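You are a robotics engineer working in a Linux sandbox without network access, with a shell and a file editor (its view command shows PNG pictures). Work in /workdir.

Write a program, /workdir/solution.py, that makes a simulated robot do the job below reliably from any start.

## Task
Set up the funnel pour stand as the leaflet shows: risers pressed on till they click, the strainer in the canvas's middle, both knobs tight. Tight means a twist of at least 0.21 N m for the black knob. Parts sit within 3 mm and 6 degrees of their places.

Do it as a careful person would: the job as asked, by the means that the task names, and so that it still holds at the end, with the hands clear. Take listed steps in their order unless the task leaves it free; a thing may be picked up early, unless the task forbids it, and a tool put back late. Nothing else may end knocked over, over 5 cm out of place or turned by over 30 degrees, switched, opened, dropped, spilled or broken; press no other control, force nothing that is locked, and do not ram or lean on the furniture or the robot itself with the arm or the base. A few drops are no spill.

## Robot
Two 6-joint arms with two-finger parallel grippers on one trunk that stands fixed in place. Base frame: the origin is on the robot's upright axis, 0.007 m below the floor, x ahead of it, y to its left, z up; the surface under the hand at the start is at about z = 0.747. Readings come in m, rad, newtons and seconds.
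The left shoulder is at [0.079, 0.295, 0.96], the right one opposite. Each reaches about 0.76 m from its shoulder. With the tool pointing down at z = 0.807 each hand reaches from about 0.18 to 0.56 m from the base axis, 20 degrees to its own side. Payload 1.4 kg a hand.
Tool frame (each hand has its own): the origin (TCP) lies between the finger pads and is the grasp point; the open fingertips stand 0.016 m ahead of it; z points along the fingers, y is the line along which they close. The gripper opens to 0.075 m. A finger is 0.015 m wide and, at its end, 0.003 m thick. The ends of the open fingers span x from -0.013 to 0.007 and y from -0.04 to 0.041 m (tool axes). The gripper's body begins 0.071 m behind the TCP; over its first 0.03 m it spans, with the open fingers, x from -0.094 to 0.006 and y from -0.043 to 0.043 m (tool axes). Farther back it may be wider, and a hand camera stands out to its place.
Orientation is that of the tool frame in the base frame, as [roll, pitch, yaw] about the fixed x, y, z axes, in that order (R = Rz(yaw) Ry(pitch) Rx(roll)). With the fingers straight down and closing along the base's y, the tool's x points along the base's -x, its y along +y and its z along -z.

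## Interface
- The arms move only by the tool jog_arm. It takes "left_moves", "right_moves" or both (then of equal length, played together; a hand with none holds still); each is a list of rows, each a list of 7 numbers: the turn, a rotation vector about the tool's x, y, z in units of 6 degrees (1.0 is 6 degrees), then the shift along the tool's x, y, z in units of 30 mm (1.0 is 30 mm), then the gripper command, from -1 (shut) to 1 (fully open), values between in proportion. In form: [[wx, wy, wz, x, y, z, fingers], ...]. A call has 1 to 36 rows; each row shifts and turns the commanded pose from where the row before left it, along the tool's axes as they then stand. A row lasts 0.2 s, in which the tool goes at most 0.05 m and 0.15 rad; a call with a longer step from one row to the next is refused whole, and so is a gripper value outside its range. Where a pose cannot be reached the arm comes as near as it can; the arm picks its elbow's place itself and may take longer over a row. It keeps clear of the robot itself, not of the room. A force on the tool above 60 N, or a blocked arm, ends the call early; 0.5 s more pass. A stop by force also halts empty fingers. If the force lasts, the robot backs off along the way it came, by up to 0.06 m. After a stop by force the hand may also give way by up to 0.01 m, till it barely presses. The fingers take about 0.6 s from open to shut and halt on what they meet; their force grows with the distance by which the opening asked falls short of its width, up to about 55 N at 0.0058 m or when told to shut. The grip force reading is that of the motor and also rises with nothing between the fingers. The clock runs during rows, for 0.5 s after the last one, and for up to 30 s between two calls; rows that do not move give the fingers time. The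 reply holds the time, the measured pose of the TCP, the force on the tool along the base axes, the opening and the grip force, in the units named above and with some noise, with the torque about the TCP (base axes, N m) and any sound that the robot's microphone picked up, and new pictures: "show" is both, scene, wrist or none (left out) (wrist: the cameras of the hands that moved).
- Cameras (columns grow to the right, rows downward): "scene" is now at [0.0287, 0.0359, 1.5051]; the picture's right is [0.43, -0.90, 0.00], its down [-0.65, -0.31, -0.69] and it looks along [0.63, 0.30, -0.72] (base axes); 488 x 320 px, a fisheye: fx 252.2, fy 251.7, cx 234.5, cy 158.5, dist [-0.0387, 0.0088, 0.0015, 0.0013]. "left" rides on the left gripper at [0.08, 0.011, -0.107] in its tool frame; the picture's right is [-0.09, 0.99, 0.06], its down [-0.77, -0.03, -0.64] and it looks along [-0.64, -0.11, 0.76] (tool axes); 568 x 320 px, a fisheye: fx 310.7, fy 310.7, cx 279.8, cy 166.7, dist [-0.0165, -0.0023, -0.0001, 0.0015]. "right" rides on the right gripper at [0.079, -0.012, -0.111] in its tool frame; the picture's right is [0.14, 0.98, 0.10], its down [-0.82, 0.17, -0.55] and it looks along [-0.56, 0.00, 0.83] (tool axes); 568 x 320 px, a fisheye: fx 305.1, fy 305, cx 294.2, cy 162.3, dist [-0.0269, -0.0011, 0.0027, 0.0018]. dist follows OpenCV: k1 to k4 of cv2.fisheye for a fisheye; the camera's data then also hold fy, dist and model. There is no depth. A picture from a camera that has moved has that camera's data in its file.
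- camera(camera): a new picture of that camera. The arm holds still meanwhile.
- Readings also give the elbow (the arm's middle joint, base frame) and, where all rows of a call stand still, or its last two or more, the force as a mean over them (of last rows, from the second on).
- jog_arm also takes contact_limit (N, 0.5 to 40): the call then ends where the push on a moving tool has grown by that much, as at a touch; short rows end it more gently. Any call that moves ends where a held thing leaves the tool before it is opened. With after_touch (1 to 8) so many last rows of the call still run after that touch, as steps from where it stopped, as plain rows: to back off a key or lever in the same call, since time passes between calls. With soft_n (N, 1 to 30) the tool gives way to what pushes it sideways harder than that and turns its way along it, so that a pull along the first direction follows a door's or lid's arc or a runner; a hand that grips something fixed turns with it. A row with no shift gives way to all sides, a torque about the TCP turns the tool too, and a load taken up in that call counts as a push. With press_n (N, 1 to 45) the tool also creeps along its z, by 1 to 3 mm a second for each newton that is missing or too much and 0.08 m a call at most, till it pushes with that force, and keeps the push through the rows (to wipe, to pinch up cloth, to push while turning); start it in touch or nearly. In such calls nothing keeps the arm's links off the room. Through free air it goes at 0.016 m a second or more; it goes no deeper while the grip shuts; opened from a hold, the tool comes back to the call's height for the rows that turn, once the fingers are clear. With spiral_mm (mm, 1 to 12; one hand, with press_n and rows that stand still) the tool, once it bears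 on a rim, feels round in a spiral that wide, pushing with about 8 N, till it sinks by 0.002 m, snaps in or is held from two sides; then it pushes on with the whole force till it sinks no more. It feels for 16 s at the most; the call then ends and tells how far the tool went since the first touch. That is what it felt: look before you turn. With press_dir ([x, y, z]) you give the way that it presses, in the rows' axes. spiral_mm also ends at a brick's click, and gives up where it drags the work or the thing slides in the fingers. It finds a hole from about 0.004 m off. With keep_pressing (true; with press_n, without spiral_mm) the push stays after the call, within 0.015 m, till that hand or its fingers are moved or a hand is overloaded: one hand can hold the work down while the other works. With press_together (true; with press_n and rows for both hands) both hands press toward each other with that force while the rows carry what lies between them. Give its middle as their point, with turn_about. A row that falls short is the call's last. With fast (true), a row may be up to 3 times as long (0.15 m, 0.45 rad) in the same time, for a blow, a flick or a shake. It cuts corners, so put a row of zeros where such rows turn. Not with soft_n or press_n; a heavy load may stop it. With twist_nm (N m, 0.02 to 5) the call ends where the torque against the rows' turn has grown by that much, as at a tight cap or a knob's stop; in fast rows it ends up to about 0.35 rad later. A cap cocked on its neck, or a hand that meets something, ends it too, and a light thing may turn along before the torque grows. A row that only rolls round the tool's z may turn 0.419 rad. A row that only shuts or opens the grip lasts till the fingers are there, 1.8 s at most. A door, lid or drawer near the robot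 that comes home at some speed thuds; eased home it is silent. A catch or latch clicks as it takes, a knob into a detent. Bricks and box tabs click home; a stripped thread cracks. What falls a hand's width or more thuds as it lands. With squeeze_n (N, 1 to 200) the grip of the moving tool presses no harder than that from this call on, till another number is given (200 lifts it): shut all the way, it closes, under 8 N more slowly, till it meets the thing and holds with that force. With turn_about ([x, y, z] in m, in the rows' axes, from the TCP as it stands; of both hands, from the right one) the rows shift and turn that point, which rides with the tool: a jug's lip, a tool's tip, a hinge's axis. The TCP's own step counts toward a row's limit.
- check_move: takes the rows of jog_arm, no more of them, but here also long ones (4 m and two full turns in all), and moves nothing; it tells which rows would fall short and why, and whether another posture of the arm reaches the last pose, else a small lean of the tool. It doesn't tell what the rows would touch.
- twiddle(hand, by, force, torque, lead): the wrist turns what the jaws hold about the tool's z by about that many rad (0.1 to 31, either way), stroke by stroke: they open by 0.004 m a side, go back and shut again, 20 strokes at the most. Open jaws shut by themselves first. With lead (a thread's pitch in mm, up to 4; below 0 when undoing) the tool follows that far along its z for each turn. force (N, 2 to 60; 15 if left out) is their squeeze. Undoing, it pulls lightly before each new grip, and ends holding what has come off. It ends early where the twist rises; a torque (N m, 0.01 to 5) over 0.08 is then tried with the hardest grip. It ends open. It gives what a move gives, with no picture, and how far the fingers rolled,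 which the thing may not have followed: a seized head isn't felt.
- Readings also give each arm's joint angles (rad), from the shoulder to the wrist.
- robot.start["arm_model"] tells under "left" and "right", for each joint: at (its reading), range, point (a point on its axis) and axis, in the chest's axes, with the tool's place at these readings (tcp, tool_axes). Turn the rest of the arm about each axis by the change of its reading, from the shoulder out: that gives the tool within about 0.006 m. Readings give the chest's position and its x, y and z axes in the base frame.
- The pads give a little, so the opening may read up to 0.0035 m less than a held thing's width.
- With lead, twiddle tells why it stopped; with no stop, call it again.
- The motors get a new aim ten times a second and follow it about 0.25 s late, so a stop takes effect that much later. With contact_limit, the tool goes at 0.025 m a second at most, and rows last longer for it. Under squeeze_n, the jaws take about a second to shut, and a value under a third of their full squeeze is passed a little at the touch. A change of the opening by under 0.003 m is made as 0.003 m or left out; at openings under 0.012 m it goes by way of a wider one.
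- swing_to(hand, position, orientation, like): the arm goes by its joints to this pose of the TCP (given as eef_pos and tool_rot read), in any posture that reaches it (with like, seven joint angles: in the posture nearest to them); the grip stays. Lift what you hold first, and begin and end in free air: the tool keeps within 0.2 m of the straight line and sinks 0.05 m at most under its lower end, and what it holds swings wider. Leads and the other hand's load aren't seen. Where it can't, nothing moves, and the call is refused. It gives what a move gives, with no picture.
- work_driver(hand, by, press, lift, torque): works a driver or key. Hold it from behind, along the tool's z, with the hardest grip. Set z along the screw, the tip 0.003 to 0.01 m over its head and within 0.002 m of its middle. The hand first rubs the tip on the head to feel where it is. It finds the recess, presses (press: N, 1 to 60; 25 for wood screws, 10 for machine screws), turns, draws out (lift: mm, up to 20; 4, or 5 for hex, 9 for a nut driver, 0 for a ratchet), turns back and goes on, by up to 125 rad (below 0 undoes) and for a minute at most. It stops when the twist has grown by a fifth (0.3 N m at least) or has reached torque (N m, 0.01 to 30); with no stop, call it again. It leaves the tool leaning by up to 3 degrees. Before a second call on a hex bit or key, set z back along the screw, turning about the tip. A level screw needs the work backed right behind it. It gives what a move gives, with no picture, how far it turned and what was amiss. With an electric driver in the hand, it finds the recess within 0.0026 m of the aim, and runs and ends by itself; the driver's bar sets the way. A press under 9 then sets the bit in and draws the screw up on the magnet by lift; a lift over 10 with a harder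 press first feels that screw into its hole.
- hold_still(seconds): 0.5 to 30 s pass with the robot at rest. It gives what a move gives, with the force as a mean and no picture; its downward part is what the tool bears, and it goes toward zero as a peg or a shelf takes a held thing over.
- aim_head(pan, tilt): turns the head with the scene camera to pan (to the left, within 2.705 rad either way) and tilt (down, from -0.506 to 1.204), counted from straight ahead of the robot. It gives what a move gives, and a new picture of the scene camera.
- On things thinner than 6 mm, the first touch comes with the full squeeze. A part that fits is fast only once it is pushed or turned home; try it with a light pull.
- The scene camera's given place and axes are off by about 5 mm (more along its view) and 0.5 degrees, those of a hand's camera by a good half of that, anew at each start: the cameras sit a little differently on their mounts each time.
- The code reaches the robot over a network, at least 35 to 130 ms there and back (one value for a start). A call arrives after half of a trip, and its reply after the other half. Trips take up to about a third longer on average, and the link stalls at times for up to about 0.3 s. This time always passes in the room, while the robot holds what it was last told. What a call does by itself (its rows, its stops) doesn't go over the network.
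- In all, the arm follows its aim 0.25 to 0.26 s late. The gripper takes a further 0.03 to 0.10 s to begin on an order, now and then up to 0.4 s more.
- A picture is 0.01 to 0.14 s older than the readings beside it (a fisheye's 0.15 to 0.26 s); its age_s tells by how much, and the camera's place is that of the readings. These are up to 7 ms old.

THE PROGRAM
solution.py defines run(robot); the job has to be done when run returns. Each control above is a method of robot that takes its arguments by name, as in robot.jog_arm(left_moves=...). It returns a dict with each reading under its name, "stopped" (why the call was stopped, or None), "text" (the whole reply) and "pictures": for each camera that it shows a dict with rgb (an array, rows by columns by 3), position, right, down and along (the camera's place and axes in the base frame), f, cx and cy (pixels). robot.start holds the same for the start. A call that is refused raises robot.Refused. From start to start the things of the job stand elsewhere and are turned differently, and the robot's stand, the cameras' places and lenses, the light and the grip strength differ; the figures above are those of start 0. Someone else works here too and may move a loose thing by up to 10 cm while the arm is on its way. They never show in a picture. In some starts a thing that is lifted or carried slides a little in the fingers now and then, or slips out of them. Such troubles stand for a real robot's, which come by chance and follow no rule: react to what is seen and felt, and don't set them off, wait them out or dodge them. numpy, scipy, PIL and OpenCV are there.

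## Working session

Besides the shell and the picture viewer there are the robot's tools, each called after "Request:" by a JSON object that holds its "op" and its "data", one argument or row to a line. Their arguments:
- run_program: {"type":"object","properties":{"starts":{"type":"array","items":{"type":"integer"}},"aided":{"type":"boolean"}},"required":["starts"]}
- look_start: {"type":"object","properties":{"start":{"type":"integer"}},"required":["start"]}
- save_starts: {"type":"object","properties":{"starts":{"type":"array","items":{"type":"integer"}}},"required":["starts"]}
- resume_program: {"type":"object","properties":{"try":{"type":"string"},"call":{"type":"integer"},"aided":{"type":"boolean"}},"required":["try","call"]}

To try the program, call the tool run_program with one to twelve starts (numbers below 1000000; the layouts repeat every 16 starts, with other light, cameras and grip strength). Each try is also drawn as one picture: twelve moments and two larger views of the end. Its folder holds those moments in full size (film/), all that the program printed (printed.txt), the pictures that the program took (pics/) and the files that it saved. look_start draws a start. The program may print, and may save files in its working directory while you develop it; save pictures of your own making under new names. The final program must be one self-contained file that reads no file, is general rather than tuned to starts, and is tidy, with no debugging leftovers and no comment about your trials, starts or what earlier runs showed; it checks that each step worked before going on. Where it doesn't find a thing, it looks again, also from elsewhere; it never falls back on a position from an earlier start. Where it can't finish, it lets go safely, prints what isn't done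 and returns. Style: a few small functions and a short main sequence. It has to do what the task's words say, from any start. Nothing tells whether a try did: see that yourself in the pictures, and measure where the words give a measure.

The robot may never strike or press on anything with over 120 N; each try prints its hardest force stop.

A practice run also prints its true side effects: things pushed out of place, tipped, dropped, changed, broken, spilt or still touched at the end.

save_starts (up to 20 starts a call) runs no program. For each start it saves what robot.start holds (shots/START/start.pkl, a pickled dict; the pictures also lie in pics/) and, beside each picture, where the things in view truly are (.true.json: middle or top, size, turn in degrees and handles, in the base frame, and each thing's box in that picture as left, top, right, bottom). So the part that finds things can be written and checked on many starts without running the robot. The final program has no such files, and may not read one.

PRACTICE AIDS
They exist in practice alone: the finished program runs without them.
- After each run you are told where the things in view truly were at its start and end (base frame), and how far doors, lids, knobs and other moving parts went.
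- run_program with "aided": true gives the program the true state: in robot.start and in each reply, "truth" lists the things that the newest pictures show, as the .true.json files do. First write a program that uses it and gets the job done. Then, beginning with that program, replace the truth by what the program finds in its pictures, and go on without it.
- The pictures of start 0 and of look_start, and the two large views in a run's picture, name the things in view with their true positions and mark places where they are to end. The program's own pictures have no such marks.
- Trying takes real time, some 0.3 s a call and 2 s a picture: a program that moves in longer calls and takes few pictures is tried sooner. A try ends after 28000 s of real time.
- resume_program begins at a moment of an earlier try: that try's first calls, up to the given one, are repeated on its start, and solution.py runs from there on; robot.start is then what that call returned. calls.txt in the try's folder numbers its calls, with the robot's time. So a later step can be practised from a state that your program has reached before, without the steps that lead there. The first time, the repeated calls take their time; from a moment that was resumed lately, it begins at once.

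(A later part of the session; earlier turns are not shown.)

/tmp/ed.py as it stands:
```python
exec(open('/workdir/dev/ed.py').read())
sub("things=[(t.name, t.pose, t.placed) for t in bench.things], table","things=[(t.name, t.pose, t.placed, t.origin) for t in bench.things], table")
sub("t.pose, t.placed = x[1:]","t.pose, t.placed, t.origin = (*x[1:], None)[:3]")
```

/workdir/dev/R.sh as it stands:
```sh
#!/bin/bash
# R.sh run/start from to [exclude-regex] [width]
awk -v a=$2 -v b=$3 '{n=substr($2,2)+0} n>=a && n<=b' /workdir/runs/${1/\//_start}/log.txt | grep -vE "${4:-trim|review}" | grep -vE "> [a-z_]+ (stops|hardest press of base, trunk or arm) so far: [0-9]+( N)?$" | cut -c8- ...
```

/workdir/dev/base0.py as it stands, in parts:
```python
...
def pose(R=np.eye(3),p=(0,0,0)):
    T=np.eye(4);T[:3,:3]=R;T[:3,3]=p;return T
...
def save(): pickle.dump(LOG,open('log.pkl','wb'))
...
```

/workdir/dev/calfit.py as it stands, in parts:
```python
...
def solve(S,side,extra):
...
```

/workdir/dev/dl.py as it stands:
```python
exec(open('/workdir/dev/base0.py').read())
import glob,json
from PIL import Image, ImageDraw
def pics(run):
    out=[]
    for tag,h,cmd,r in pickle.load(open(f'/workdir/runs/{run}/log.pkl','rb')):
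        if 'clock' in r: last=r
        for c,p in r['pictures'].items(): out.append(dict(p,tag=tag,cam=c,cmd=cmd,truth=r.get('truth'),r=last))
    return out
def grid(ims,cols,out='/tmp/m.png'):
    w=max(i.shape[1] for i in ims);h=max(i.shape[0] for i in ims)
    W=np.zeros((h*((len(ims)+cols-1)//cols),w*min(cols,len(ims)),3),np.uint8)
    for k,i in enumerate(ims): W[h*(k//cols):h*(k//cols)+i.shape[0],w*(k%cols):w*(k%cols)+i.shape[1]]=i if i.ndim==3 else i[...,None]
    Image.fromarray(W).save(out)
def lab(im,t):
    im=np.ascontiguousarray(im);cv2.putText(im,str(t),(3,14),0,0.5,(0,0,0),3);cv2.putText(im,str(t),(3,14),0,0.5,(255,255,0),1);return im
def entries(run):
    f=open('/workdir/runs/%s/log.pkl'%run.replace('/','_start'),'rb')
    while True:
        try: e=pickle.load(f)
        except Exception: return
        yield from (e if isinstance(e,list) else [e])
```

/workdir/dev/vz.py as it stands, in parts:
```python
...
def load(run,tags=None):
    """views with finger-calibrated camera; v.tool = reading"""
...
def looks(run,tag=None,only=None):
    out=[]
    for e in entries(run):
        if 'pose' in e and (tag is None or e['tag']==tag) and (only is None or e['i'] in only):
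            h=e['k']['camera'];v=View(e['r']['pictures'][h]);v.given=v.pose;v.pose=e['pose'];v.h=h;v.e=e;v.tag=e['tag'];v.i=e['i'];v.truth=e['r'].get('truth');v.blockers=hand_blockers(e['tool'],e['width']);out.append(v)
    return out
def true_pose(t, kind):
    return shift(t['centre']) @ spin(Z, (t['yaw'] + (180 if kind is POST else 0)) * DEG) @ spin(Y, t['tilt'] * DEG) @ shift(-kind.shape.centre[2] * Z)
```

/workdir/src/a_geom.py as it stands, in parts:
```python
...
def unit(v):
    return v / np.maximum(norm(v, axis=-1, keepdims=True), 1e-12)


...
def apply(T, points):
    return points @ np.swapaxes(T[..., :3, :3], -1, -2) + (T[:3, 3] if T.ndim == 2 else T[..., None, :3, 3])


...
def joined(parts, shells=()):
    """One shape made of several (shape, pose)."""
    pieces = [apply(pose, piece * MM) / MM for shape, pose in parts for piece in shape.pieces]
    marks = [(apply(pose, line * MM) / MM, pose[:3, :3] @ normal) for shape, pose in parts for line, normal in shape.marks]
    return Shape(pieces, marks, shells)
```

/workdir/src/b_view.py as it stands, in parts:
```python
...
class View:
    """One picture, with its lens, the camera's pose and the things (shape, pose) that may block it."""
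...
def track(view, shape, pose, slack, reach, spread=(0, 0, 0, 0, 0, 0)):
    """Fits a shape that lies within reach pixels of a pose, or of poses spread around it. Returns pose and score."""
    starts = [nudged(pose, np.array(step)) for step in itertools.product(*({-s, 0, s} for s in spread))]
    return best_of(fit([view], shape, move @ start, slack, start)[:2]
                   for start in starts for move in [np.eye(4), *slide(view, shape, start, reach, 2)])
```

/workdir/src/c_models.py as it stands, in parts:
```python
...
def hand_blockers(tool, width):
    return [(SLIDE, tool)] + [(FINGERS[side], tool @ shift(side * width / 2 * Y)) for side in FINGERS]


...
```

```bash
cd /workdir && cat dev/tr.py; cat dev/hook.py; python3 dev/tr.py 058/59 bridge 0.9 | tail -40
```

```text
"""tr.py run name [min mm] [from] [to]: when a thing truly moved"""
exec(open('/workdir/dev/vz.py').read())
import sys
last=None;seen=0;A=sys.argv+[None]*3
for e in entries(A[1].replace('/','_start')):
    if not int(A[4] or 0)<=e['i']<=int(A[5] or 1e9): continue
    if 'thud' in e['r'].get('text',''): print('  thud #%d'%e['i'])
    ts=[t for t in e['r'].get('truth') or [] if A[2] in t['name']]
    if ts:
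        now=np.array([[*t['centre'],t['tilt']/1000] for t in ts])
        for c,t in zip(now,ts):
            if last is None or norm(last-c,axis=1).min()>float(A[3] or 4)/1000: print('#%s..%d'%(seen if last is not None else '',e['i']),t['centre'],'tilt',t['tilt'],'yaw',t['yaw']);last=c[None] if last is None else np.vstack([last,c])
        seen=e['i']

# ---- development hooks
import pickle, time, traceback
np.set_printoptions(precision=2, suppress=True, linewidth=220)
np.set_printoptions(precision=1)
LOG, LINES, STATE, ROOM = [], [], {}, {}
def log(*a):
    open('log.txt', 'a').write("%6.1f #%d " % (STATE.get('clock', 0), STATE.get('calls', 0)) + " ".join("%.3f" % x if isinstance(x, float) else str(x) for x in a) + "\n")
class Spy:
    def __init__(s, robot): s.r = robot; s.start = robot.start; s.Refused = robot.Refused; s.see(robot.start)
    def see(s, r):
        STATE['clock'] = r.get('clock', STATE.get('clock', 0))
        if r.get('truth'):
            STATE['truth'] = r['truth']
            for t in r['truth']:
                if t['name'] == 'drip pan': STATE['P'] = true_pose(t, PAN)
    def __getattr__(s, n):
        def call(**k):
            STATE['calls'] = STATE.get('calls', 0) + 1
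            if STATE['calls'] > STATE.get('cap', 1e9) or STATE['clock'] > STATE.get('until', 1e9): raise TimeoutError('cap')
            if LOG and 'things' in LOG[-1]: LOG[-1]['after'] = [(t.name, t.pose) for t in STATE['bench'].things]
            r = getattr(s.r, n)(**k); s.see(r)
            if LOG: pickle.dump(LOG.pop(), open('log.pkl', 'ab'))
            LOG.append(dict(n=n, k=k, r=r, i=STATE['calls']))
            if 'clock' in r:
                extra = [l for l in r['text'].split('\n') if not l.startswith(('clock', 'left_', 'right_', 'chest', 'head', 'left joints', 'right joints'))]
                extra = [l for l in extra if not ('so far' in l and l in LINES)]; LINES.extend(l for l in extra if 'so far' in l)
                if extra: log('   >', n, ' | '.join(extra))
            return r
        return call
_look = Arm.look
def look(self, *hints):
    v = _look(self, *hints); b = STATE['bench'] = self.bench
    LOG[-1].update(pose=v.pose, tool=self.tool, width=self.width, q=self.q, aim=self.aim, mount=self.mount, table=b.table, things=[(t.name, t.pose) for t in b.things], tag=STATE.get('tag'), held=self.held and self.held.name, hold=self.hold)
    return v
Arm.look = look
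def true_pose(t, kind):
    return shift(t['centre']) @ spin(Z, (t['yaw'] + (180 if kind is POST else 0)) * DEG) @ spin(Y, t['tilt'] * DEG) @ shift(-kind.shape.centre[2] * Z)
KINDS = {'drip pan': PAN, 'primed canvas': CANVAS, 'pink strainer': STRAINER, 'square post': POST, 'oak bridge': BRIDGE, 'purple funnel': FUNNEL, 'white funnel': FUNNEL, 'teal funnel': FUNNEL, 'yellow riser': RISER, 'black knob': KNOB, 'funnel stand': STAND}
def wrap(main):
    def run(robot):
        try: main(Spy(robot))
        except Exception: print(traceback.format_exc().split('\n')[-2][:100]); log(' / '.join(l.strip()[20:] for l in traceback.format_exc().split('\n') if 'File' in l), traceback.format_exc().split('\n')[-2])
        finally:
            import resource
            log('cpu', int(time.process_time()), 'MB', resource.getrusage(0).ru_maxrss // 1000); pickle.dump(LOG.pop(), open('log.pkl', 'ab'))
    return run
PANS = [(.50,.19),(.45,-.01),(.59,.04),(.42,.065),(.54,-.02),(.45,.05),(.50,.25),(.56,-.06),(.54,-.10),(.56,.03),(.56,.045),(.40,.11),(.555,-.07),(.45,.03),(.46,.03),(.47,.08)]
YAWS = [-89,-84,88,-91,83,-83,-73,-79,-88,-74,-77,-87,-90,90,76,-97]
def layout(P):
    return int(np.argmin(norm(np.array(PANS) - P[:2, 3], axis=1) * 300 + abs(np.array(YAWS) - np.arctan2(P[1, 0], P[0, 0]) / DEG)))
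def truly(thing):
    c = [true_pose(t, thing.kind) for t in STATE.get('truth', []) if thing.name in t['name']]
    return min(c, key=lambda T: norm(T[:3, 3] - thing.pose[:3, 3])) if c else None
def rel(thing):
    T = truly(thing)
    if T is None or 'P' not in STATE: return ''
    T = inv(STATE['P']) @ T
    b = STATE['bench']; c = thing.kind.shape.centre; B = inv(b.pan.pose) @ (b.holder.tool @ b.holder.hold if b.holder and b.holder.held is thing else thing.pose)
    return 'TRUE %s tilt %.0f yaw %.0f ERR %s' % ((apply(T, c) - c).round(4) * 1000, angle(T[:3, 2], Z) / DEG, np.arctan2(T[1, 0], T[0, 0]) / DEG, (apply(B, c) - apply(T, c)).round(4) * 1000)
def snap(bench, tag):
    K = bench.loose_knob
    S = dict(loose=K and (bench.arms.index(K[0]), bench.things.index(K[1]), *K[2:], K[1].wound, K[1].twists), things=[(t.name, t.pose, t.placed, t.origin) for t in bench.things], table=bench.table, top=bench.top, P=STATE.get('P'), off=bench.head_error,
             arms=[dict({k: getattr(a, k) for k in ('error', 'aim', 'opening', 'hold', 'mount')}, held=a.held and bench.things.index(a.held)) for a in bench.arms])
    pickle.dump(S, open('snap%d.pkl' % (STATE['calls']), 'wb')); log('SNAP', tag)
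def unsnap(robot):
    _, STATE['calls'], S = min(SNAPS, key=lambda s: abs(s[0] - robot.start['clock'])); S = pickle.loads(S)
    robot.start['pictures'] = {h: robot.camera(camera=h)['pictures'][h] for h in ('left', 'right')}
    STATE['bench'] = bench = Bench(robot); bench.things += [Thing('support', k, WOOD) for k in (REST, TRESTLE)]
    for t, x in zip(bench.things, S['things']): t.pose, t.placed, t.origin = (*x[1:], None)[:3]
    bench.table, bench.top, STATE['P'], bench.head_error = S['table'], S['top'], S['P'], S['off']
    for a, d in zip(bench.arms, S['arms']):
        a.__dict__.update(d); a.held = a.held and bench.things[a.held]; a.note(robot.start)
    if S.get('loose'):
        a, t, *K, turns, twists = S['loose']; t = bench.things[t]; t.wound, t.twists = turns, twists; bench.loose_knob = (bench.arms[a], t, *K)
    return bench
#910..911 [0.401, 0.107, 0.886] tilt 3 yaw 93.0
#911..912 [0.4, 0.107, 0.878] tilt 3 yaw 93.0
#912..913 [0.403, 0.11, 0.877] tilt 3 yaw 93.0
#913..914 [0.403, 0.109, 0.875] tilt 3 yaw 93.0
#914..915 [0.403, 0.108, 0.874] tilt 3 yaw 93.0
#915..916 [0.403, 0.109, 0.87] tilt 2 yaw 93.0
#918..919 [0.402, 0.107, 0.875] tilt 2 yaw 93.0
#919..920 [0.402, 0.107, 0.872] tilt 1 yaw 93.0
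#920..921 [0.402, 0.109, 0.873] tilt 2 yaw 93.0
#922..923 [0.404, 0.108, 0.873] tilt 1 yaw 92.0
#923..924 [0.404, 0.108, 0.871] tilt 1 yaw 93.0
#924..925 [0.404, 0.109, 0.871] tilt 1 yaw 93.0
#928..929 [0.4, 0.108, 0.869] tilt 0 yaw 93.0
#980..981 [0.4, 0.109, 0.869] tilt 0 yaw 92.0
#982..983 [0.4, 0.109, 0.874] tilt 2 yaw 92.0
#983..984 [0.399, 0.109, 0.875] tilt 3 yaw 92.0
#993..994 [0.4, 0.11, 0.869] tilt 0 yaw 93.0
#1052..1053 [0.401, 0.109, 0.869] tilt 0 yaw 93.0
#1053..1054 [0.399, 0.108, 0.869] tilt 0 yaw 93.0
#1055..1056 [0.399, 0.108, 0.874] tilt 2 yaw 93.0
#1069..1070 [0.399, 0.108, 0.869] tilt 1 yaw 93.0
#1076..1077 [0.4, 0.107, 0.869] tilt 0 yaw 93.0
#1083..1084 [0.4, 0.108, 0.87] tilt 0 yaw 93.0
#1102..1103 [0.401, 0.108, 0.869] tilt 0 yaw 92.0
#1120..1121 [0.4, 0.108, 0.869] tilt 1 yaw 93.0
#1121..1122 [0.4, 0.108, 0.87] tilt 1 yaw 93.0
#1244..1245 [0.4, 0.108, 0.871] tilt 1 yaw 93.0
#1245..1246 [0.399, 0.108, 0.871] tilt 1 yaw 93.0
#1281..1282 [0.4, 0.109, 0.87] tilt 0 yaw 93.0
#1282..1283 [0.4, 0.109, 0.871] tilt 1 yaw 93.0
#1293..1294 [0.4, 0.108, 0.872] tilt 1 yaw 93.0
#1329..1330 [0.4, 0.109, 0.87] tilt 1 yaw 92.0
#1330..1331 [0.399, 0.108, 0.87] tilt 0 yaw 92.0
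#1376..1377 [0.401, 0.109, 0.871] tilt 1 yaw 93.0
#1385..1386 [0.401, 0.109, 0.87] tilt 0 yaw 93.0
#1446..1447 [0.401, 0.109, 0.87] tilt 1 yaw 93.0
#1449..1450 [0.401, 0.108, 0.87] tilt 0 yaw 93.0
#1533..1534 [0.402, 0.108, 0.869] tilt 0 yaw 93.0
#1534..1535 [0.402, 0.108, 0.869] tilt 1 yaw 93.0
#1535..1536 [0.403, 0.108, 0.869] tilt 1 yaw 93.0
```

```bash
cd /workdir && ls runs/058_start59 | head -30; tail -c 3500 runs/058_start59/printed.txt; ls runs/058_start59/*.txt runs/058_start59/*.json 2>/dev/null
```

```text
calls.txt
film
film.png
log.pkl
log.txt
pics
printed.txt
snap1007.pkl
snap1033.pkl
snap115.pkl
snap1340.pkl
snap1506.pkl
snap1547.pkl
snap1568.pkl
snap1606.pkl
snap1624.pkl
snap1659.pkl
snap182.pkl
snap219.pkl
snap273.pkl
snap345.pkl
snap429.pkl
snap466.pkl
snap521.pkl
snap558.pkl
snap574.pkl
snap605.pkl
snap624.pkl
snap666.pkl
snap771.pkl
The stand is set up.
runs/058_start59/calls.txt
runs/058_start59/log.txt
runs/058_start59/printed.txt
```

```bash
cd /workdir && cat > /tmp/lean.py <<'E'
exec(open('/workdir/dev/vz.py').read())
import sys,re
for run in sys.argv[1:]:
    L=open('/workdir/runs/%s/log.txt'%run).read()
    first=int(re.findall(r'#(\d+) tight',L)[-1])
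    marks={int(a):b for a,b in re.findall(r'#(\d+) (DONE \w+|felt|tapped|SNAP holding)',L)}
    P=None;last=None;o=[]
    for e in entries(run):
        tr=e['r'].get('truth') or []
        for t in tr:
            if t['name']=='drip pan':P=true_pose(t,PAN)
        if e['i']<first: continue
        if e['i'] in marks:o.append('<%s>'%marks[e['i']][:8])
        for t in tr:
            if 'bridge' in t['name']:
                c=apply(inv(P),np.array(t['centre']))*1000
                if last is None or abs(c[1]-last)>0.7: o.append('#%d:%.0f,%.0f'%(e['i'],c[0],c[1]));last=c[1]
    print(run,' '.join(o));print()
E
python3 /tmp/lean.py 058_start59 058_start38 058_start49 058_start60 058_start26; python3 - <<'E'
exec(open('/workdir/dev/vz.py').read())
E_=list(entries('058_start59'))
for e in E_[::-1]:
    if e['r'].get('truth'):
        for t in e['r']['truth']: print(t)
        break
E
```

```text
058_start59 #1455:0,1 <SNAP hol> #1534:0,2 #1536:0,3 <felt> <tapped> #1542:0,2 <DONE pur> <SNAP hol> #1592:0,3 <felt> <tapped> #1600:0,2 <DONE whi> <SNAP hol> #1646:0,3 <felt> <tapped> <DONE tea>

058_start38 #1505:1,2 <SNAP hol> #1543:0,1 #1547:1,2 <felt> <tapped> <DONE pur> <SNAP hol> #1594:0,1 #1600:1,2 <felt> <tapped> <DONE whi> <SNAP hol> #1649:0,1 #1650:1,2 <felt> <tapped> <DONE tea>

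058_start49 #1735:0,0 <SNAP hol> #1781:-1,1 #1784:-1,2 <felt> <tapped> <DONE pur> <SNAP hol> #1836:0,0 #1837:-1,1 <felt> <tapped> <DONE whi> <SNAP hol> #1889:-1,2 <felt> <tapped> <DONE tea>

058_start60 #1689:0,-1 #1691:0,0 <SNAP hol> #1736:0,3 #1738:0,2 <felt> <tapped> #1746:0,0 <SNAP hol> #1791:0,1 <felt> <tapped> #1796:0,0 <DONE pur> #1832:-1,5 #1833:1,0 <SNAP hol> #1876:1,1 #1877:1,0 #1878:1,1 #1879:1,2 <felt> <tapped> #1884:1,0 <DONE whi> <SNAP hol> #1929:1,1 <felt> <tapped> #1935:1,0 <DONE tea>

058_start26 #1709:-0,-0 <SNAP hol> #1774:0,1 <felt> #1783:-1,2 <tapped> #1787:-1,1 <DONE pur> <SNAP hol> #1833:-0,-0 #1834:0,1 <felt> <tapped> <DONE whi> <SNAP hol> #1883:-0,-0 #1884:-1,1 #1891:-1,2 <felt> <tapped> #1896:-1,1 <DONE tea>

{'name': 'drip pan', 'centre': [0.4, 0.108, 0.748], 'size': [0.31, 0.19, 0.034], 'yaw': -87.0, 'tilt': 0, 'foot_top_z': [0.731, 0.765]}
{'name': 'primed canvas', 'centre': [0.4, 0.108, 0.778], 'size': [0.15, 0.15, 0.017], 'yaw': -86.0, 'tilt': 0, 'foot_top_z': [0.769, 0.786]}
{'name': 'pink strainer', 'centre': [0.4, 0.109, 0.799], 'size': [0.052, 0.051, 0.025], 'yaw': -20.0, 'tilt': 0, 'foot_top_z': [0.786, 0.811]}
{'name': 'square post', 'centre': [0.407, -0.016, 0.81], 'size': [0.02, 0.02, 0.142], 'yaw': 91.0, 'tilt': 1, 'foot_top_z': [0.739, 0.881]}
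{'name': 'square post', 'centre': [0.395, 0.233, 0.81], 'size': [0.02, 0.02, 0.142], 'yaw': -89.0, 'tilt': 1, 'foot_top_z': [0.739, 0.881]}
{'name': 'oak bridge', 'centre': [0.403, 0.108, 0.869], 'size': [0.29, 0.036, 0.01], 'yaw': 93.0, 'tilt': 1, 'foot_top_z': [0.864, 0.874]}
{'name': 'purple funnel', 'centre': [0.401, 0.164, 0.879], 'size': [0.046, 0.046, 0.066], 'yaw': 126.0, 'tilt': 1, 'foot_top_z': [0.846, 0.912]}
{'name': 'white funnel', 'centre': [0.403, 0.108, 0.879], 'size': [0.046, 0.046, 0.066], 'yaw': 144.0, 'tilt': 1, 'foot_top_z': [0.846, 0.912]}
{'name': 'teal funnel', 'centre': [0.406, 0.053, 0.879], 'size': [0.046, 0.046, 0.066], 'yaw': -19.0, 'tilt': 1, 'foot_top_z': [0.846, 0.912]}
{'name': 'yellow riser', 'centre': [0.36, 0.064, 0.759], 'size': [0.03, 0.03, 0.039], 'yaw': 11.0, 'tilt': 0, 'foot_top_z': [0.739, 0.778]}
{'name': 'yellow riser', 'centre': [0.444, 0.068, 0.759], 'size': [0.03, 0.03, 0.039], 'yaw': -45.0, 'tilt': 0, 'foot_top_z': [0.739, 0.778]}
{'name': 'yellow riser', 'centre': [0.44, 0.152, 0.759], 'size': [0.03, 0.03, 0.039], 'yaw': -27.0, 'tilt': 0, 'foot_top_z': [0.739, 0.778]}
{'name': 'yellow riser', 'centre': [0.356, 0.148, 0.759], 'size': [0.03, 0.03, 0.039], 'yaw': -23.0, 'tilt': 0, 'foot_top_z': [0.739, 0.778]}
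{'name': 'black knob', 'centre': [0.396, 0.233, 0.882], 'size': [0.032, 0.032, 0.016], 'yaw': -53.0, 'tilt': 1, 'foot_top_z': [0.874, 0.89]}
{'name': 'black knob', 'centre': [0.408, -0.016, 0.882], 'size': [0.032, 0.032, 0.016], 'yaw': -14.0, 'tilt': 1, 'foot_top_z': [0.874, 0.89]}
{'name': 'wooden rest', 'centre': [0.417, 0.39, 0.756], 'size': [0.07, 0.07, 0.05], 'yaw': -75.0, 'tilt': 0, 'foot_top_z': [0.731, 0.781]}
```

```bash
cd /workdir && cat dev/vz.py dev/unsnap.py dev/show.py dev/ed.py; dev/R.sh 058/59 1624 1660 'trim' 220
```

```text
exec(open('/workdir/dev/dl.py').read())
fk0,ik0=fk,ik
import os
for f in sorted(glob.glob('/workdir/src/[a-y]_*.py')): exec(compile(open(f).read(),f,'exec'))
def draw(view,items,scale=2,crop=None,gamma=0.8,flip=True):
    im=cv2.resize(((view.rgb/255)**gamma*255).astype(np.uint8),None,fx=scale,fy=scale,interpolation=cv2.INTER_CUBIC)
    cols=[(255,0,0),(0,255,0),(0,80,255),(255,0,255),(0,255,255)]
    for k,(sh,T) in enumerate(items):
        _,uv,n,l=view.outline(sh,T)
        for u,nn,ll in zip(uv,n,l):
            t=np.array([nn[1],-nn[0]])*ll*0.2
            a,b=[tuple(int(round(x*16)) for x in (u+s*t+0.5)*scale-0.5) for s in(-1,1)]
            cv2.line(im,a,b,cols[k%5],1,cv2.LINE_AA,4)
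    if crop is not None:
        c=(view.project(np.asarray(crop[0]))+.5)*scale;r=int(crop[1]*scale)
        im=cv2.getRectSubPix(im,(2*r,2*r),(float(int(c[0]))+.5,float(int(c[1]))+.5))
    return np.ascontiguousarray(im[::-1,::-1]) if flip and view.size[0]==568 else im
def tpose(t): return shift(t['centre'])@turn(Z*t['yaw']*DEG)
def rrect(a,b,r,z):
    return np.array([[sx*(a-r)+r*np.cos(t),sy*(b-r)+r*np.sin(t),z] for k,(sx,sy) in enumerate([(1,1),(-1,1),(-1,-1),(1,-1)]) for t in k*np.pi/2+np.linspace(0,np.pi/2,5)])
from scipy.spatial import cKDTree
def bundle(make,par,D,fixed=(),widths=(4,4,3,3,2,2,1.5,1.5,1.2,1.2,1,1),slack=[.02]*3+[.1]*3,sig=3.0):
    """D: list of [views, pose, prior]"""
    keys=[k for k in par if k not in fixed];par=dict(par)
    for w in widths:
        S=make(**par);dP=[]
        for k in keys:
            S2=make(**dict(par,**{k:par[k]+0.002}));d=(S2.points[cKDTree(S2.points).query(S.points)[1]]-S.points)/0.002
            d[norm(d,axis=1)>0.004]=0;dP.append(d)
        tree=cKDTree(S.points);H=np.eye(len(keys))/sig**2;g=np.zeros(len(keys));sc=[]
        for d in D:
            d[1],s,_=fit(d[0],S,d[1],slack,d[2] if len(d)>2 else None,(w,));sc.append(s);T=d[1]
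            A=np.zeros((6+len(keys),)*2);A[:6,:6]=np.diag(1/np.square(slack));b=np.zeros(len(A))
            if len(d)>2:b[:6]=A[:6,:6]@gap(T,d[2])
            for v in d[0]:
                e=Edges(v,S,T,int(2*w+2));B=inv(v.pose)
                if not len(e.uv):continue
                idx=tree.query(e.points)[1]
                J=[e.travel(B@nudged(T,1e-5*x))/1e-5 for x in np.eye(6)]
                J+=[((v.project(apply(T,e.points+0.01*x[idx]))-e.uv)*e.normals).sum(1)/0.01 for x in dP]
                J=np.array(J);m,wt=e.match(np.zeros(len(idx)),w);W=J*wt*e.length/(6*w*w);A+=W@J.T;b+=W@m
            K=A[6:,:6]@inv(A[:6,:6]);H+=A[6:,6:]-K@A[:6,6:];g+=b[6:]-K@b[:6]
        for k,x in zip(keys,np.linalg.solve(H,g)): par[k]=round(float(par[k]+1.5*x),2)
    print(round(np.mean(sc),3),par);return par,sc
def load(run,tags=None):
    """views with finger-calibrated camera; v.tool = reading"""
    P=pics(run);out=[]
    for h in SIDE:
        Q=[p for p in P if p['cam']==h]
        if not Q: continue
        V=[View(p) for p in Q]
        M=[inv(rd(p['r'],h))@v.pose for p,v in zip(Q,V)];given=nudged(M[0],np.median([gap(M[0],m) for m in M],axis=0))
        W=[View(p) for p in Q[:6]]
        for v in W:v.pose=given
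        F=fit(W,finger_outline(.075),np.eye(4),[.003]*3+[.004]*3,widths=(12,8,5,2.5,1.3))[0];mount=inv(F)@given
        for p,v in zip(Q,V):
            v.tool=v.pose@inv(given);v.mount=mount;v.pose=v.tool@mount;v.h=h;v.tag=p['tag'];v.truth=p['truth'];v.r=p['r'];v.cmd=p['cmd']
            v.blockers=hand_blockers(v.tool,p['r'][h+'_gripper_width'])
            if tags is None or p['tag'] in tags: out.append(v)
    return out,P[0]['truth']

def looks(run,tag=None,only=None):
    out=[]
    for e in entries(run):
        if 'pose' in e and (tag is None or e['tag']==tag) and (only is None or e['i'] in only):
            h=e['k']['camera'];v=View(e['r']['pictures'][h]);v.given=v.pose;v.pose=e['pose'];v.h=h;v.e=e;v.tag=e['tag'];v.i=e['i'];v.truth=e['r'].get('truth');v.blockers=hand_blockers(e['tool'],e['width']);out.append(v)
    return out
def true_pose(t, kind):
    return shift(t['centre']) @ spin(Z, (t['yaw'] + (180 if kind is POST else 0)) * DEG) @ spin(Y, t['tilt'] * DEG) @ shift(-kind.shape.centre[2] * Z)
exec(open('/workdir/dev/simbase.py').read())
import re
def benchat(run,call):
    """the bench as at the last snapshot before a call, with the arms as they stood at the call"""
    d='/workdir/runs/'+run.replace('/','_start');n=max(int(f.split('snap')[1][:-4]) for f in glob.glob(d+'/snap*.pkl') if int(f.split('snap')[1][:-4])<=call)
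    S=pickle.load(open(f'{d}/snap{n}.pkl','rb'));b=Bench(Fake(0));b.things += [Thing('support', k, WOOD) for k in (REST, TRESTLE)]
    for t, x in zip(b.things, S['things']): t.pose, t.placed, t.origin = (*x[1:], None)[:3]
    b.table,b.top,b.head_error=S['table'],S['top'],S['off']
    for a,dd in zip(b.arms,S['arms']): a.__dict__.update(dd); a.held = a.held and b.things[a.held]
    return b
"""show.py cols scale crop run:call[,call] ...   (draws the things as believed at the next look if '+' follows)"""
exec(open('/workdir/dev/vz.py').read())
import sys
KINDS = dict([k[:2] for k in KIT])
ims=[];sc=float(sys.argv[2]);crop=int(sys.argv[3])
for a in sys.argv[4:]:
    run,calls=a.split(':');run=run.replace('/','_start');V={v.i:v for v in looks(run,only=[int(c.rstrip('-')) for c in calls.split(',')])}
    for c in calls.split(','):
        v=V[int(c.rstrip('-'))];items=[] if c[-1]=='-' else [(PAN_DETAIL if n=='drip pan' else KINDS[n].shape,p) for n,p in v.e.get('after',v.e['things']) if p is not None and n in KINDS]
        ims.append(lab(draw(v,items,sc,(apply(v.e['tool'],.025*Z),crop) if crop else None),f'{run} #{c}'))
grid(ims,int(sys.argv[1]))
import glob
def sub(old,new,count=1):
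    hits=[f for f in glob.glob('/workdir/src/*.py')+['/workdir/dev/hook.py'] if old in open(f).read()]
    assert len(hits)==1 and open(hits[0]).read().count(old)==count,(old,hits)
    s=open(hits[0]).read();open(hits[0],'w').write(s.replace(old,new))
def redef(head,new):
    """replaces the def/class starting with `head`"""
    hits=[f for f in glob.glob('/workdir/src/*.py')+['/workdir/dev/hook.py'] if '\n'+head in open(f).read()];assert len(hits)==1,(head,hits)
    L=open(hits[0]).read().split('\n');i=[k for k,l in enumerate(L) if l.startswith(head)];assert len(i)==1,(head,i);i=i[0]
    ind=len(head)-len(head.lstrip());j=i+1
    while j<len(L) and (not L[j].strip() or len(L[j])-len(L[j].lstrip())>ind): j+=1
    while not L[j-1].strip(): j-=1
    L[i:j]=new.strip('\n').split('\n') if new else [];open(hits[0],'w').write('\n'.join(L))
#1624 hold 0.593 [-0.3 0.2 -4.1 -1.7 -17.8 -3.3]
#1624 plan teal funnel take [0. inf] put [0.3 0.1] total 0.355 spot 0 arm 0 grip 33 0.000 [0.1 -0.4 -0.9] [-0.1 0.4 -0.9] [0.4 0.1 0.9]
#1624 SNAP holding teal funnel
#1626 watch 81 1 3.323 3.436 0.173
#1629 anchor 0.526 [-3.7 -1.1 0.4 -5.2 13.7 5.9]
#1629 side 0.618 [-4.3 3.3 -4. 9. 21.5 4.2]
#1629 cross [59.5 9.3 178.2] [0.8 0.4 -0.5] 0.000 TRUE [53.5 8.2 180. ] tilt 1 yaw 67 ERR [7. 1.1 -1.8]
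#1630 hold 0.637 [-0.8 0. -1. -2.4 -22.9 3.6]
#1630 anchor 0.560 [0.3 -3.1 -1.2 17.3 20.1 5.6]
#1630 cross [54.2 5.7 181.2] [0.2 0.1 -1. ] 0.180 TRUE [53.5 8.2 180. ] tilt 1 yaw 67 ERR [0.9 -2.3 1.7]
#1630 line [-1.9 6.1 65.7 4.5 7.7 -9.8]
#1633 anchor 0.528 [-1.1 -0.2 4.8 -6.7 13.9 0.2]
#1633 side 0.619 [-1.9 1.3 -2.7 11.3 26.4 4.9]
#1633 cross [58.3 1.8 156. ] [0.7 0.4 -0.6] 0.000 TRUE [53.2 2.2 158. ] tilt 1 yaw 67 ERR [6.1 -0.2 -2. ]
#1634 hold 0.611 [-0.7 0.1 -0.6 -4.1 -20.5 6. ]
#1634 anchor 0.572 [-0.4 -2.3 -2.3 18.5 18.6 -0.2]
#1634 cross [53.8 -0.2 159.7] [0.2 0.1 -1. ] 0.041 TRUE [53.2 2.2 158. ] tilt 1 yaw 67 ERR [1.2 -2.4 1.2]
#1634 line [-2. -0.1 43.2 0.4 10. -5.3]
#1649 felt [0. 0. 0.] [-0.5 0.7 -1. -0.8 2.6 3.6] TRUE [55.2 3.1 115. ] tilt 1 yaw 68 ERR [0.3 -2.3 -0. ]
#1650 anchor 0.531 [-2.1 0.5 4.7 -6.8 15.2 -0.3]
#1650 side 0.609 [-1. 2.6 -3.6 2.7 13. 1.2]
#1650 cross [58.3 4.2 112.9] [0.7 0.3 -0.7] 0.000 TRUE [55.2 3.1 115. ] tilt 1 yaw 68 ERR [3.6 1.3 -2.1]
#1651 hold 0.610 [-1. 0.1 -0.6 1.4 -27.1 -3.4]
#1651 anchor 0.571 [0.6 -1.4 -2.2 14.6 21.4 2.8]
#1651 cross [56.2 1.6 116.2] [0.2 0.1 -1. ] 0.528 TRUE [55.2 3.1 115. ] tilt 1 yaw 68 ERR [0.6 -0.9 0.3]
#1651 tapped [0. 0. 0.] [0.1 2.4 -0.7 2.7 -9.5 7.6] TRUE [55.2 3.1 115. ] tilt 1 yaw 68 ERR [0.6 -0.9 0.3]
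#1659 anchor 0.513 [-1.1 2.7 -4.7 8.5 13.5 -0.3]
#1659 check teal funnel 0.513 0.523 3.598 [0.8 0.8 -2. -9.5 18.8 13.7] TRUE [55.2 3.1 115. ] tilt 1 yaw 68 ERR [2.1 -4.1 2.2]
#1659 DONE teal funnel TRUE [55.2 3.1 115. ] tilt 1 yaw 68 ERR [0.8 -3.1 1. ]
#1659 SNAP teal funnel
```

```bash
cd /workdir && cat > /tmp/lean2.py <<'E'
exec(open('/workdir/dev/vz.py').read())
import sys,re
KINDS=dict([k[:2] for k in KIT]);np.set_printoptions(precision=1,suppress=True,linewidth=200)
R=[]
for d in sorted(glob.glob('/workdir/runs/058_start*'))[int(sys.argv[1])::2]:
    run=d.split('/')[-1];L=open(d+'/log.txt').read()
    first=int(re.findall(r'#(\d+) tight',L)[-1])
    calls=[int(c) for c in re.findall(r'#(\d+) tapped',L) if int(c)>first][-3:]
    V={v.i:v for v in looks(run,only=calls+[c-1 for c in calls])}
    P=None;B={};F={}
    for e in entries(run):
        for t in e['r'].get('truth') or []:
            if t['name']=='drip pan':P=true_pose(t,PAN)
            if 'bridge' in t['name']:b=np.array(t['centre'])
        if e['i'] in V:
            B[e['i']]=apply(inv(P),b)*1000
            f=[t for t in e['r']['truth'] if t['name']==V[e['i']].e['held']]
            if f:F[e['i']]=apply(inv(P),np.array(f[0]['centre']))*1000-[0,0,33]
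    for c in calls:
        places=[];W=[];row=[]
        for i in c-1,c:
            v=V[i];T=v.e['things'];pan=dict(T)['drip pan'];held=v.e['held']
            parts=[(n,KINDS[n].detail,inv(pan)@p) for n,p in T if n in KINDS and p is not None and (abs((inv(pan)@p)[:2,3])<[.14,.07]).all()]
            low=[x for x in parts if x[0] in('drip pan','canvas','strainer','riser')];high=[x for x in parts if x[0] not in('drip pan','canvas','strainer','riser')]
            base=joined([x[1:] for x in low]);top=joined([x[1:] for x in high if x[0]!=held])
            v.others=[(s,pan@p) for _,s,p in high]
            pb,sb=track(v,base,pan,STANDING,12)
            v.others=[(s,pan@p) for n,s,p in parts if n==held or n in('canvas','strainer')]
            # frame: sways along the pan's y only
            slack=(np.kron(np.eye(2),pb[:3,:3])*[.001,.004,.0003,.002,.002,.004]).T
            pt,st=track(v,joined([x[1:] for x in high if x[0]!=held and x[0]!='post']),pb,slack,12)
            sway=(inv(pb)@pt)[:3,3]*1000
            part=dict(T)[held]
            if i==c-1:
                v.others=[(s,pan@p) for n,s,p in parts if n!=held]
                part,sp=track(v,FUNNEL.shape,part,[.005]*3+[.02]*3,14)
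            place,eye=apply(inv(pb),np.array([part[:3,3],v.pose[:3,3]]));u=unit(place-eye)
            places.append(place);W.append(inv(np.eye(3)+50*np.outer(u,u)));row+=[sb,st,sway[1]-B[i][1],u[1]]
        foot=np.linalg.solve(sum(W),sum(w@p for w,p in zip(W,places)))*1000
        print(run[9:],c,'true %.1f'%B[c][1],'| side %.2f %.2f err %.1f uy %.1f | own %.2f %.2f err %.1f uy %.1f'%tuple(row),'| cross err',foot-F.get(c,np.nan),flush=True)
E
(python3 /tmp/lean2.py 0 > /tmp/l0.txt 2>&1 & python3 /tmp/lean2.py 1 > /tmp/l1.txt 2>&1; wait); cat /tmp/l0.txt /tmp/l1.txt
```

```text
Traceback (most recent call last):
  File "/tmp/lean2.py", line 33, in <module>
    part=dict(T)[held]
         ~~~~~~~^^^^^^
KeyError: None
Traceback (most recent call last):
  File "/tmp/lean2.py", line 33, in <module>
    part=dict(T)[held]
         ~~~~~~~^^^^^^
KeyError: None
```

```bash
cd /workdir && sed -i "s/held=v.e\['held'\]/held=V[c].e['held']/" /tmp/lean2.py && (python3 /tmp/lean2.py 0 > /tmp/l0.txt 2>&1 & python3 /tmp/lean2.py 1 > /tmp/l1.txt 2>&1; wait); cat /tmp/l0.txt /tmp/l1.txt
```

```text
26 1785 true 2.2 | side 0.56 0.51 err -1.6 uy 0.4 | own 0.56 0.52 err -0.1 uy -0.0 | cross err [-2.6 -0.6  4.3]
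26 1840 true 1.2 | side 0.55 0.47 err 0.4 uy -0.2 | own 0.56 0.54 err -0.3 uy 0.6 | cross err [-0.7  1.4  2.4]
26 1894 true 2.2 | side 0.55 0.48 err 0.3 uy -0.2 | own 0.62 0.52 err 0.2 uy 0.5 | cross err [0.6 1.4 3.1]
38 1552 true 1.9 | side 0.61 0.61 err -0.6 uy -0.0 | own 0.66 0.54 err -1.2 uy 0.1 | cross err [0.4 1.1 1. ]
38 1603 true 1.9 | side 0.54 0.59 err -0.1 uy -0.1 | own 0.62 0.48 err -1.0 uy 0.1 | cross err [-1.2 -1.3  1. ]
38 1654 true 1.9 | side 0.59 0.52 err 0.6 uy 0.5 | own 0.62 0.48 err 1.8 uy 0.2 | cross err [-1.3 -0.4  1.4]
49 1788 true 2.1 | side 0.56 0.52 err 1.3 uy 0.0 | own 0.51 0.48 err -0.5 uy -0.2 | cross err [ 3.7 -1.4 -0.8]
49 1842 true 1.1 | side 0.58 0.52 err 1.1 uy 0.1 | own 0.54 0.51 err -1.6 uy 0.3 | cross err [-0.3 -1.2  0.9]
49 1895 true 2.1 | side 0.61 0.54 err -0.1 uy 0.1 | own 0.58 0.41 err -2.0 uy 0.0 | cross err [ 0.7 -2.2  1.3]
55 1914 true 0.2 | side 0.53 0.40 err -0.5 uy 0.2 | own 0.68 0.59 err -2.0 uy 0.7 | cross err [-0.9  0.3  0.7]
55 2121 true 0.2 | side 0.50 0.47 err 0.5 uy -0.1 | own 0.64 0.56 err -1.0 uy 0.1 | cross err [ 3.7  0.3 -0.8]
55 2176 true 0.2 | side 0.47 0.51 err 1.4 uy -0.1 | own 0.63 0.51 err -0.4 uy 0.0 | cross err [-1.3 -0.7  3. ]
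59 1539 true 3.0 | side 0.49 0.54 err -0.4 uy -0.1 | own 0.61 0.45 err 1.7 uy -0.0 | cross err [-3.5 -0.9 -1.1]
59 1598 true 3.0 | side 0.54 0.54 err -1.2 uy 0.7 | own 0.52 0.51 err -0.9 uy 0.3 | cross err [-0.6  0.1  1.3]
59 1651 true 3.0 | side 0.56 0.49 err -1.7 uy 0.3 | own 0.62 0.50 err -1.1 uy 0.1 | cross err [ 2.3  0.2 -1.4]
62 1310 true -1.2 | side 0.60 0.49 err 0.4 uy -0.2 | own 0.63 0.55 err -1.2 uy 0.0 | cross err [2.4 0.  0.4]
62 1368 true -1.0 | side 0.58 0.49 err 0.8 uy -0.5 | own 0.53 0.53 err 0.5 uy -0.3 | cross err [ 1.9 -0.1  0.7]
62 1419 true -1.2 | side 0.59 0.50 err -2.4 uy -0.0 | own 0.63 0.39 err -0.8 uy -0.0 | cross err [-0.7 -1.5  3. ]
35 1775 true 1.0 | side 0.00 0.00 err -1.0 uy 0.6 | own 0.71 0.57 err 0.2 uy 0.1 | cross err [ 0.9  0.4 -2.7]
35 1838 true 0.0 | side 0.53 0.53 err -0.8 uy 0.4 | own 0.65 0.59 err 1.4 uy 0.0 | cross err [ 1.1 -0.2  1.6]
35 1892 true 0.0 | side 0.54 0.52 err -0.8 uy 0.3 | own 0.64 0.58 err 0.9 uy 0.2 | cross err [ 1.9 -0.  -0.4]
40 1727 true 1.0 | side 0.52 0.54 err -0.8 uy 0.4 | own 0.51 0.57 err -0.2 uy 0.6 | cross err [-0.7  1.6 -0.3]
40 1780 true 1.0 | side 0.54 0.52 err -0.5 uy 0.1 | own 0.60 0.59 err -0.2 uy 0.0 | cross err [-0.9 -1.2  1.9]
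40 1839 true 2.0 | side 0.48 0.55 err -0.8 uy 0.6 | own 0.57 0.51 err -0.9 uy 0.3 | cross err [-2.  -1.  -1.5]
50 2136 true -2.0 | side 0.53 0.52 err -0.6 uy -0.3 | own 0.59 0.56 err -2.2 uy 0.2 | cross err [19.1 17.4 21.6]
50 2175 true -2.0 | side 0.53 0.54 err -0.0 uy -0.3 | own 0.61 0.59 err -1.0 uy -0.2 | cross err [ 5.7 14.2  4.2]
50 2202 true 2.0 | side 0.47 0.45 err -0.4 uy -0.3 | own 0.63 0.57 err -0.8 uy -0.2 | cross err [-1.9  2.9 -1.4]
57 1926 true 0.3 | side 0.63 0.56 err -1.9 uy 0.1 | own 0.60 0.51 err -0.7 uy 0.0 | cross err [ 0.6 -3.1  3.4]
57 1988 true 1.2 | side 0.49 0.46 err -0.5 uy 0.4 | own 0.59 0.51 err -2.3 uy 0.5 | cross err [-1.9 -2.4  2.9]
57 2044 true 0.3 | side 0.46 0.43 err -0.9 uy 0.3 | own 0.63 0.52 err -2.5 uy 0.6 | cross err [-0.4 -1.3  3.9]
60 1794 true 1.0 | side 0.54 0.49 err -0.1 uy 0.4 | own 0.62 0.54 err 1.6 uy 0.7 | cross err [1.4 0.9 3.3]
60 1882 true 2.0 | side 0.57 0.48 err -0.4 uy 0.2 | own 0.69 0.59 err 3.5 uy 0.0 | cross err [-0.6  1.6  2.7]
60 1933 true 1.0 | side 0.61 0.52 err 0.2 uy 0.2 | own 0.68 0.52 err 2.8 uy -0.0 | cross err [-1.2  1.4  2.5]
63 1669 true 1.1 | side 0.54 0.52 err -0.9 uy 0.4 | own 0.62 0.56 err -1.2 uy 0.0 | cross err [ 3.2  0.7 -3.4]
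63 1723 true 1.1 | side 0.56 0.50 err -1.4 uy 0.5 | own 0.63 0.57 err -0.9 uy 0.0 | cross err [ 1.4 -1.4  0.2]
63 1741 true 0.1 | side 0.57 0.50 err -0.9 uy 0.5 | own 0.63 0.58 err -0.4 uy 0.0 | cross err [ 0.  -0.8  0.9]
```

```bash
cd /workdir && ls start0/pics; python3 -c "
from PIL import Image
im=Image.open('start0/pics/000_scene.png');print(im.size);im.resize((im.width*3,im.height*3),Image.LANCZOS).save('/tmp/m.png') if im.width<600 else im.save('/tmp/m.png')"; cat start0/pics/000_scene.true.json 2>/dev/null | head -c 2500
```

```text
000_left.json
000_left.png
000_right.json
000_right.png
000_scene.json
000_scene.png
(488, 320)
```

View /tmp/m.png

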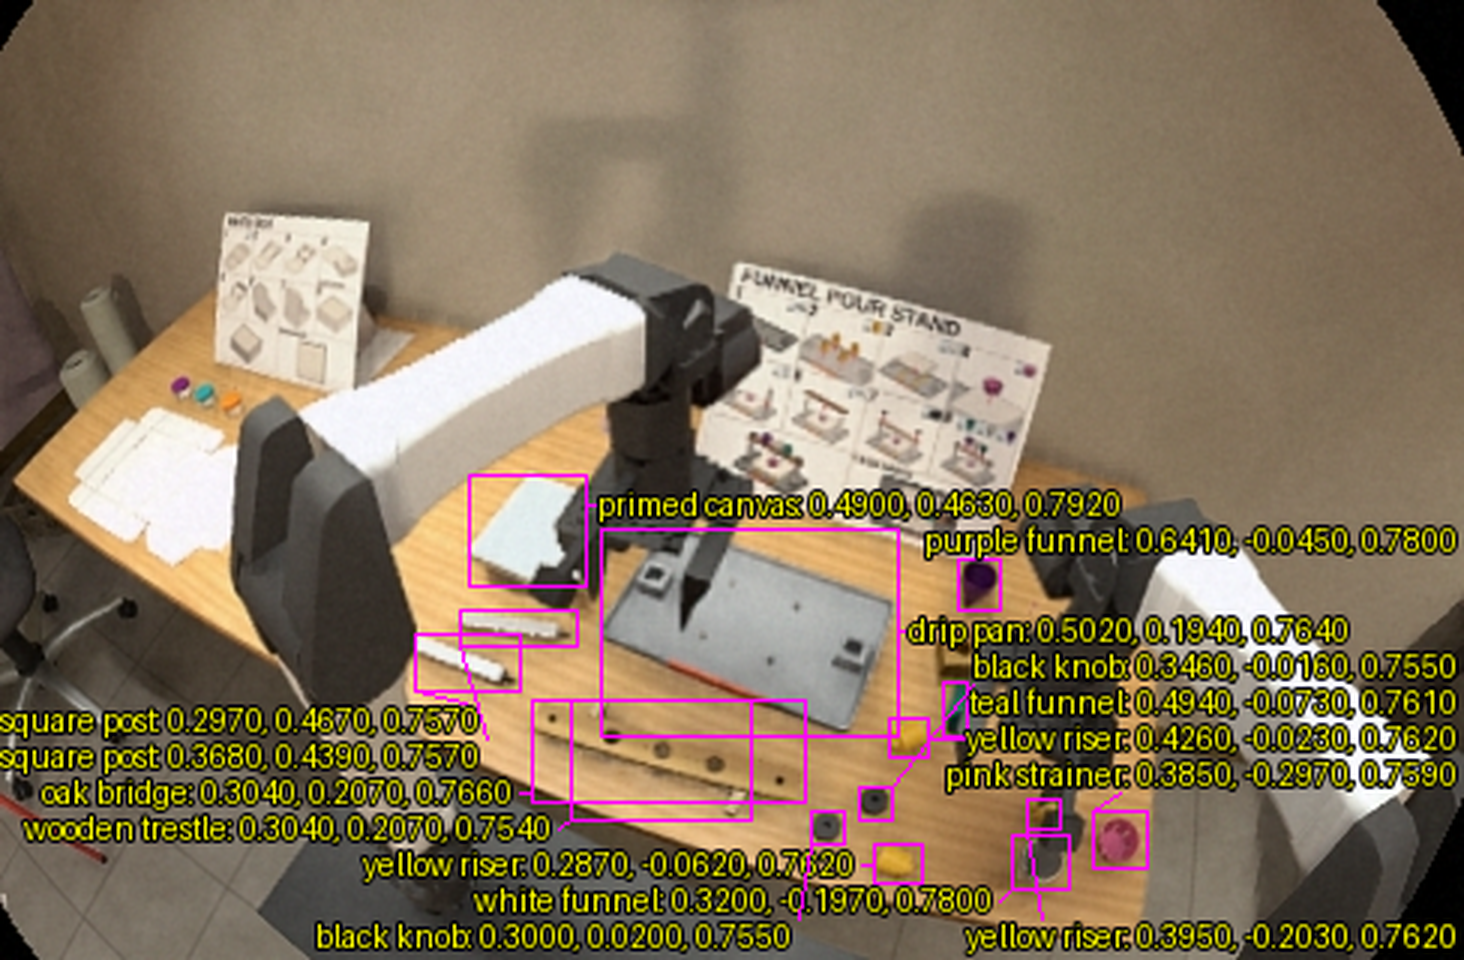

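```bash
cd /workdir && cat > /tmp/lean3.py <<'E'
exec(open('/workdir/dev/vz.py').read())
import sys,re
out=[]
for d in sorted(glob.glob('/workdir/runs/058_start*')):
    run=d.split('/')[-1];L=open(d+'/log.txt').read()
    first=int(re.findall(r'#(\d+) tight',L)[-1])
    calls=[int(c) for c in re.findall(r'#(\d+) tapped',L) if int(c)>first][-3:]
    checks=[int(c) for c in re.findall(r'#(\d+) check \w+ funnel',L)][-3:]
    bri=[int(c) for c in re.findall(r'#(\d+) check bridge',L)][-1:]
    V={v.i:v for v in looks(run,only=calls+[c-1 for c in calls]+checks+bri)}
    P=None;pos={}
    for e in entries(run):
        for t in e['r'].get('truth') or []:
            if t['name']=='drip pan':P=true_pose(t,PAN)
            if 'bridge' in t['name']:b=np.array(t['centre'])
        if e['i'] in V:
            v=V[e['i']];i=e['i']
            held=V[i+1].e['held'] if i+1 in calls else v.e['held']
            out.append(dict(run=run[9:],i=i,type='side' if i+1 in calls else 'own' if i in calls else 'bri' if i in bri else 'check',pic=v.e['r']['pictures'][v.h],pose=v.pose,tool=v.e['tool'],width=v.e['width'],things=v.e['things'],held=held,true=apply(inv(P),b)*1000,P=P,h=v.h))
pickle.dump(out,open('/tmp/lean.pkl','wb'));print(len(out))
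E
python3 /tmp/lean3.py; cat > /tmp/lean4.py <<'E'
exec(open('/workdir/dev/vz.py').read())
import sys,re
KINDS=dict([k[:2] for k in KIT]);np.set_printoptions(precision=2,suppress=True,linewidth=200)
D=pickle.load(open('/tmp/lean.pkl','rb'))
def views():
    for d in D:
        if d['run']=='50':continue
        v=View(d['pic']);v.pose=d['pose'];v.blockers=hand_blockers(d['tool'],d['width'])
        for o in D:
            if o['run']==d['run'] and abs(o['i']-d['i'])==1 and o['h']!=d['h']: v.blockers+=hand_blockers(o['tool'],o['width'])+[(LINKS[2],o['tool'])]
        T=d['things'];pan=dict(T)['drip pan']
        parts=[(n,KINDS[n].detail,inv(pan)@p) for n,p in T if n in KINDS and p is not None and (abs((inv(pan)@p)[:2,3])<[.14,.07]).all()]
        yield d,v,pan,parts
LOW=('drip pan','canvas','strainer','riser')
if __name__=='__main__':
  R={}
  for d,v,pan,parts in views():
    held=d['held'];top=joined([x[1:] for x in parts if x[0]=='bridge'])
    for name,low,rim,tilt in [('all.008',LOW,0,.008),('all.03',LOW,0,.03),('all+rim.008',LOW,1,.008),('all+rim.03',LOW,1,.03),('pan+rim.015',LOW[:1],1,.015),('all.001',LOW,0,.001)][int(sys.argv[1])::2]:
        base=joined([x[1:] for x in parts if x[0] in low],[PAN_RIM]*rim)
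        v.others=[(s,pan@p) for n,s,p in parts if n not in low]
        pb,sb=track(v,base,pan,[.01,.01,.006,tilt,tilt,.03],12)
        v.others=[(s,pb@p) for n,s,p in parts if n!='bridge']
        slack=(np.kron(np.eye(2),pb[:3,:3])*[.004,.004,.0003,.001,.001,.004]).T
        pt,st=track(v,top,pb,slack,12)
        if min(sb,st)>.3:R.setdefault((name,d['type']),[]).append((inv(pb)@pt)[1,3]*1000-d['true'][1])
  for k in sorted(R):print(k,len(R[k]),'mean %.2f sd %.2f max %.1f'%(np.mean(R[k]),np.std(R[k]),abs(np.array(R[k])).max()))
E
(python3 /tmp/lean4.py 0 > /tmp/l0.txt 2>&1 & python3 /tmp/lean4.py 1 > /tmp/l1.txt 2>&1; wait); cat /tmp/l0.txt /tmp/l1.txt
```

```text
120
('all+rim.008', 'bri') 11 mean 0.08 sd 0.81 max 1.7
('all+rim.008', 'check') 33 mean -0.16 sd 0.99 max 2.9
('all+rim.008', 'own') 33 mean -0.32 sd 1.46 max 3.8
('all+rim.008', 'side') 32 mean -0.39 sd 0.83 max 2.5
('all.008', 'bri') 11 mean -0.19 sd 0.85 max 1.9
('all.008', 'check') 33 mean -0.39 sd 1.03 max 3.0
('all.008', 'own') 33 mean -0.36 sd 1.39 max 3.4
('all.008', 'side') 32 mean -0.48 sd 0.91 max 2.0
('pan+rim.015', 'bri') 11 mean 0.77 sd 0.99 max 2.8
('pan+rim.015', 'check') 33 mean -0.07 sd 1.26 max 3.3
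('pan+rim.015', 'own') 32 mean 0.04 sd 2.29 max 4.7
('pan+rim.015', 'side') 32 mean -0.25 sd 0.78 max 1.9
('all+rim.03', 'bri') 11 mean -0.16 sd 1.32 max 2.6
('all+rim.03', 'check') 33 mean -0.39 sd 1.24 max 2.4
('all+rim.03', 'own') 33 mean -0.45 sd 2.00 max 4.2
('all+rim.03', 'side') 32 mean -0.42 sd 1.45 max 3.1
('all.001', 'bri') 11 mean 0.22 sd 0.85 max 2.2
('all.001', 'check') 33 mean -0.21 sd 1.02 max 3.3
('all.001', 'own') 33 mean -0.07 sd 1.42 max 3.2
('all.001', 'side') 32 mean -0.43 sd 1.07 max 2.3
('all.03', 'bri') 11 mean -0.75 sd 1.33 max 3.2
('all.03', 'check') 33 mean -0.37 sd 1.58 max 4.0
('all.03', 'own') 33 mean -0.64 sd 1.66 max 4.4
('all.03', 'side') 32 mean -0.54 sd 1.38 max 3.4
```

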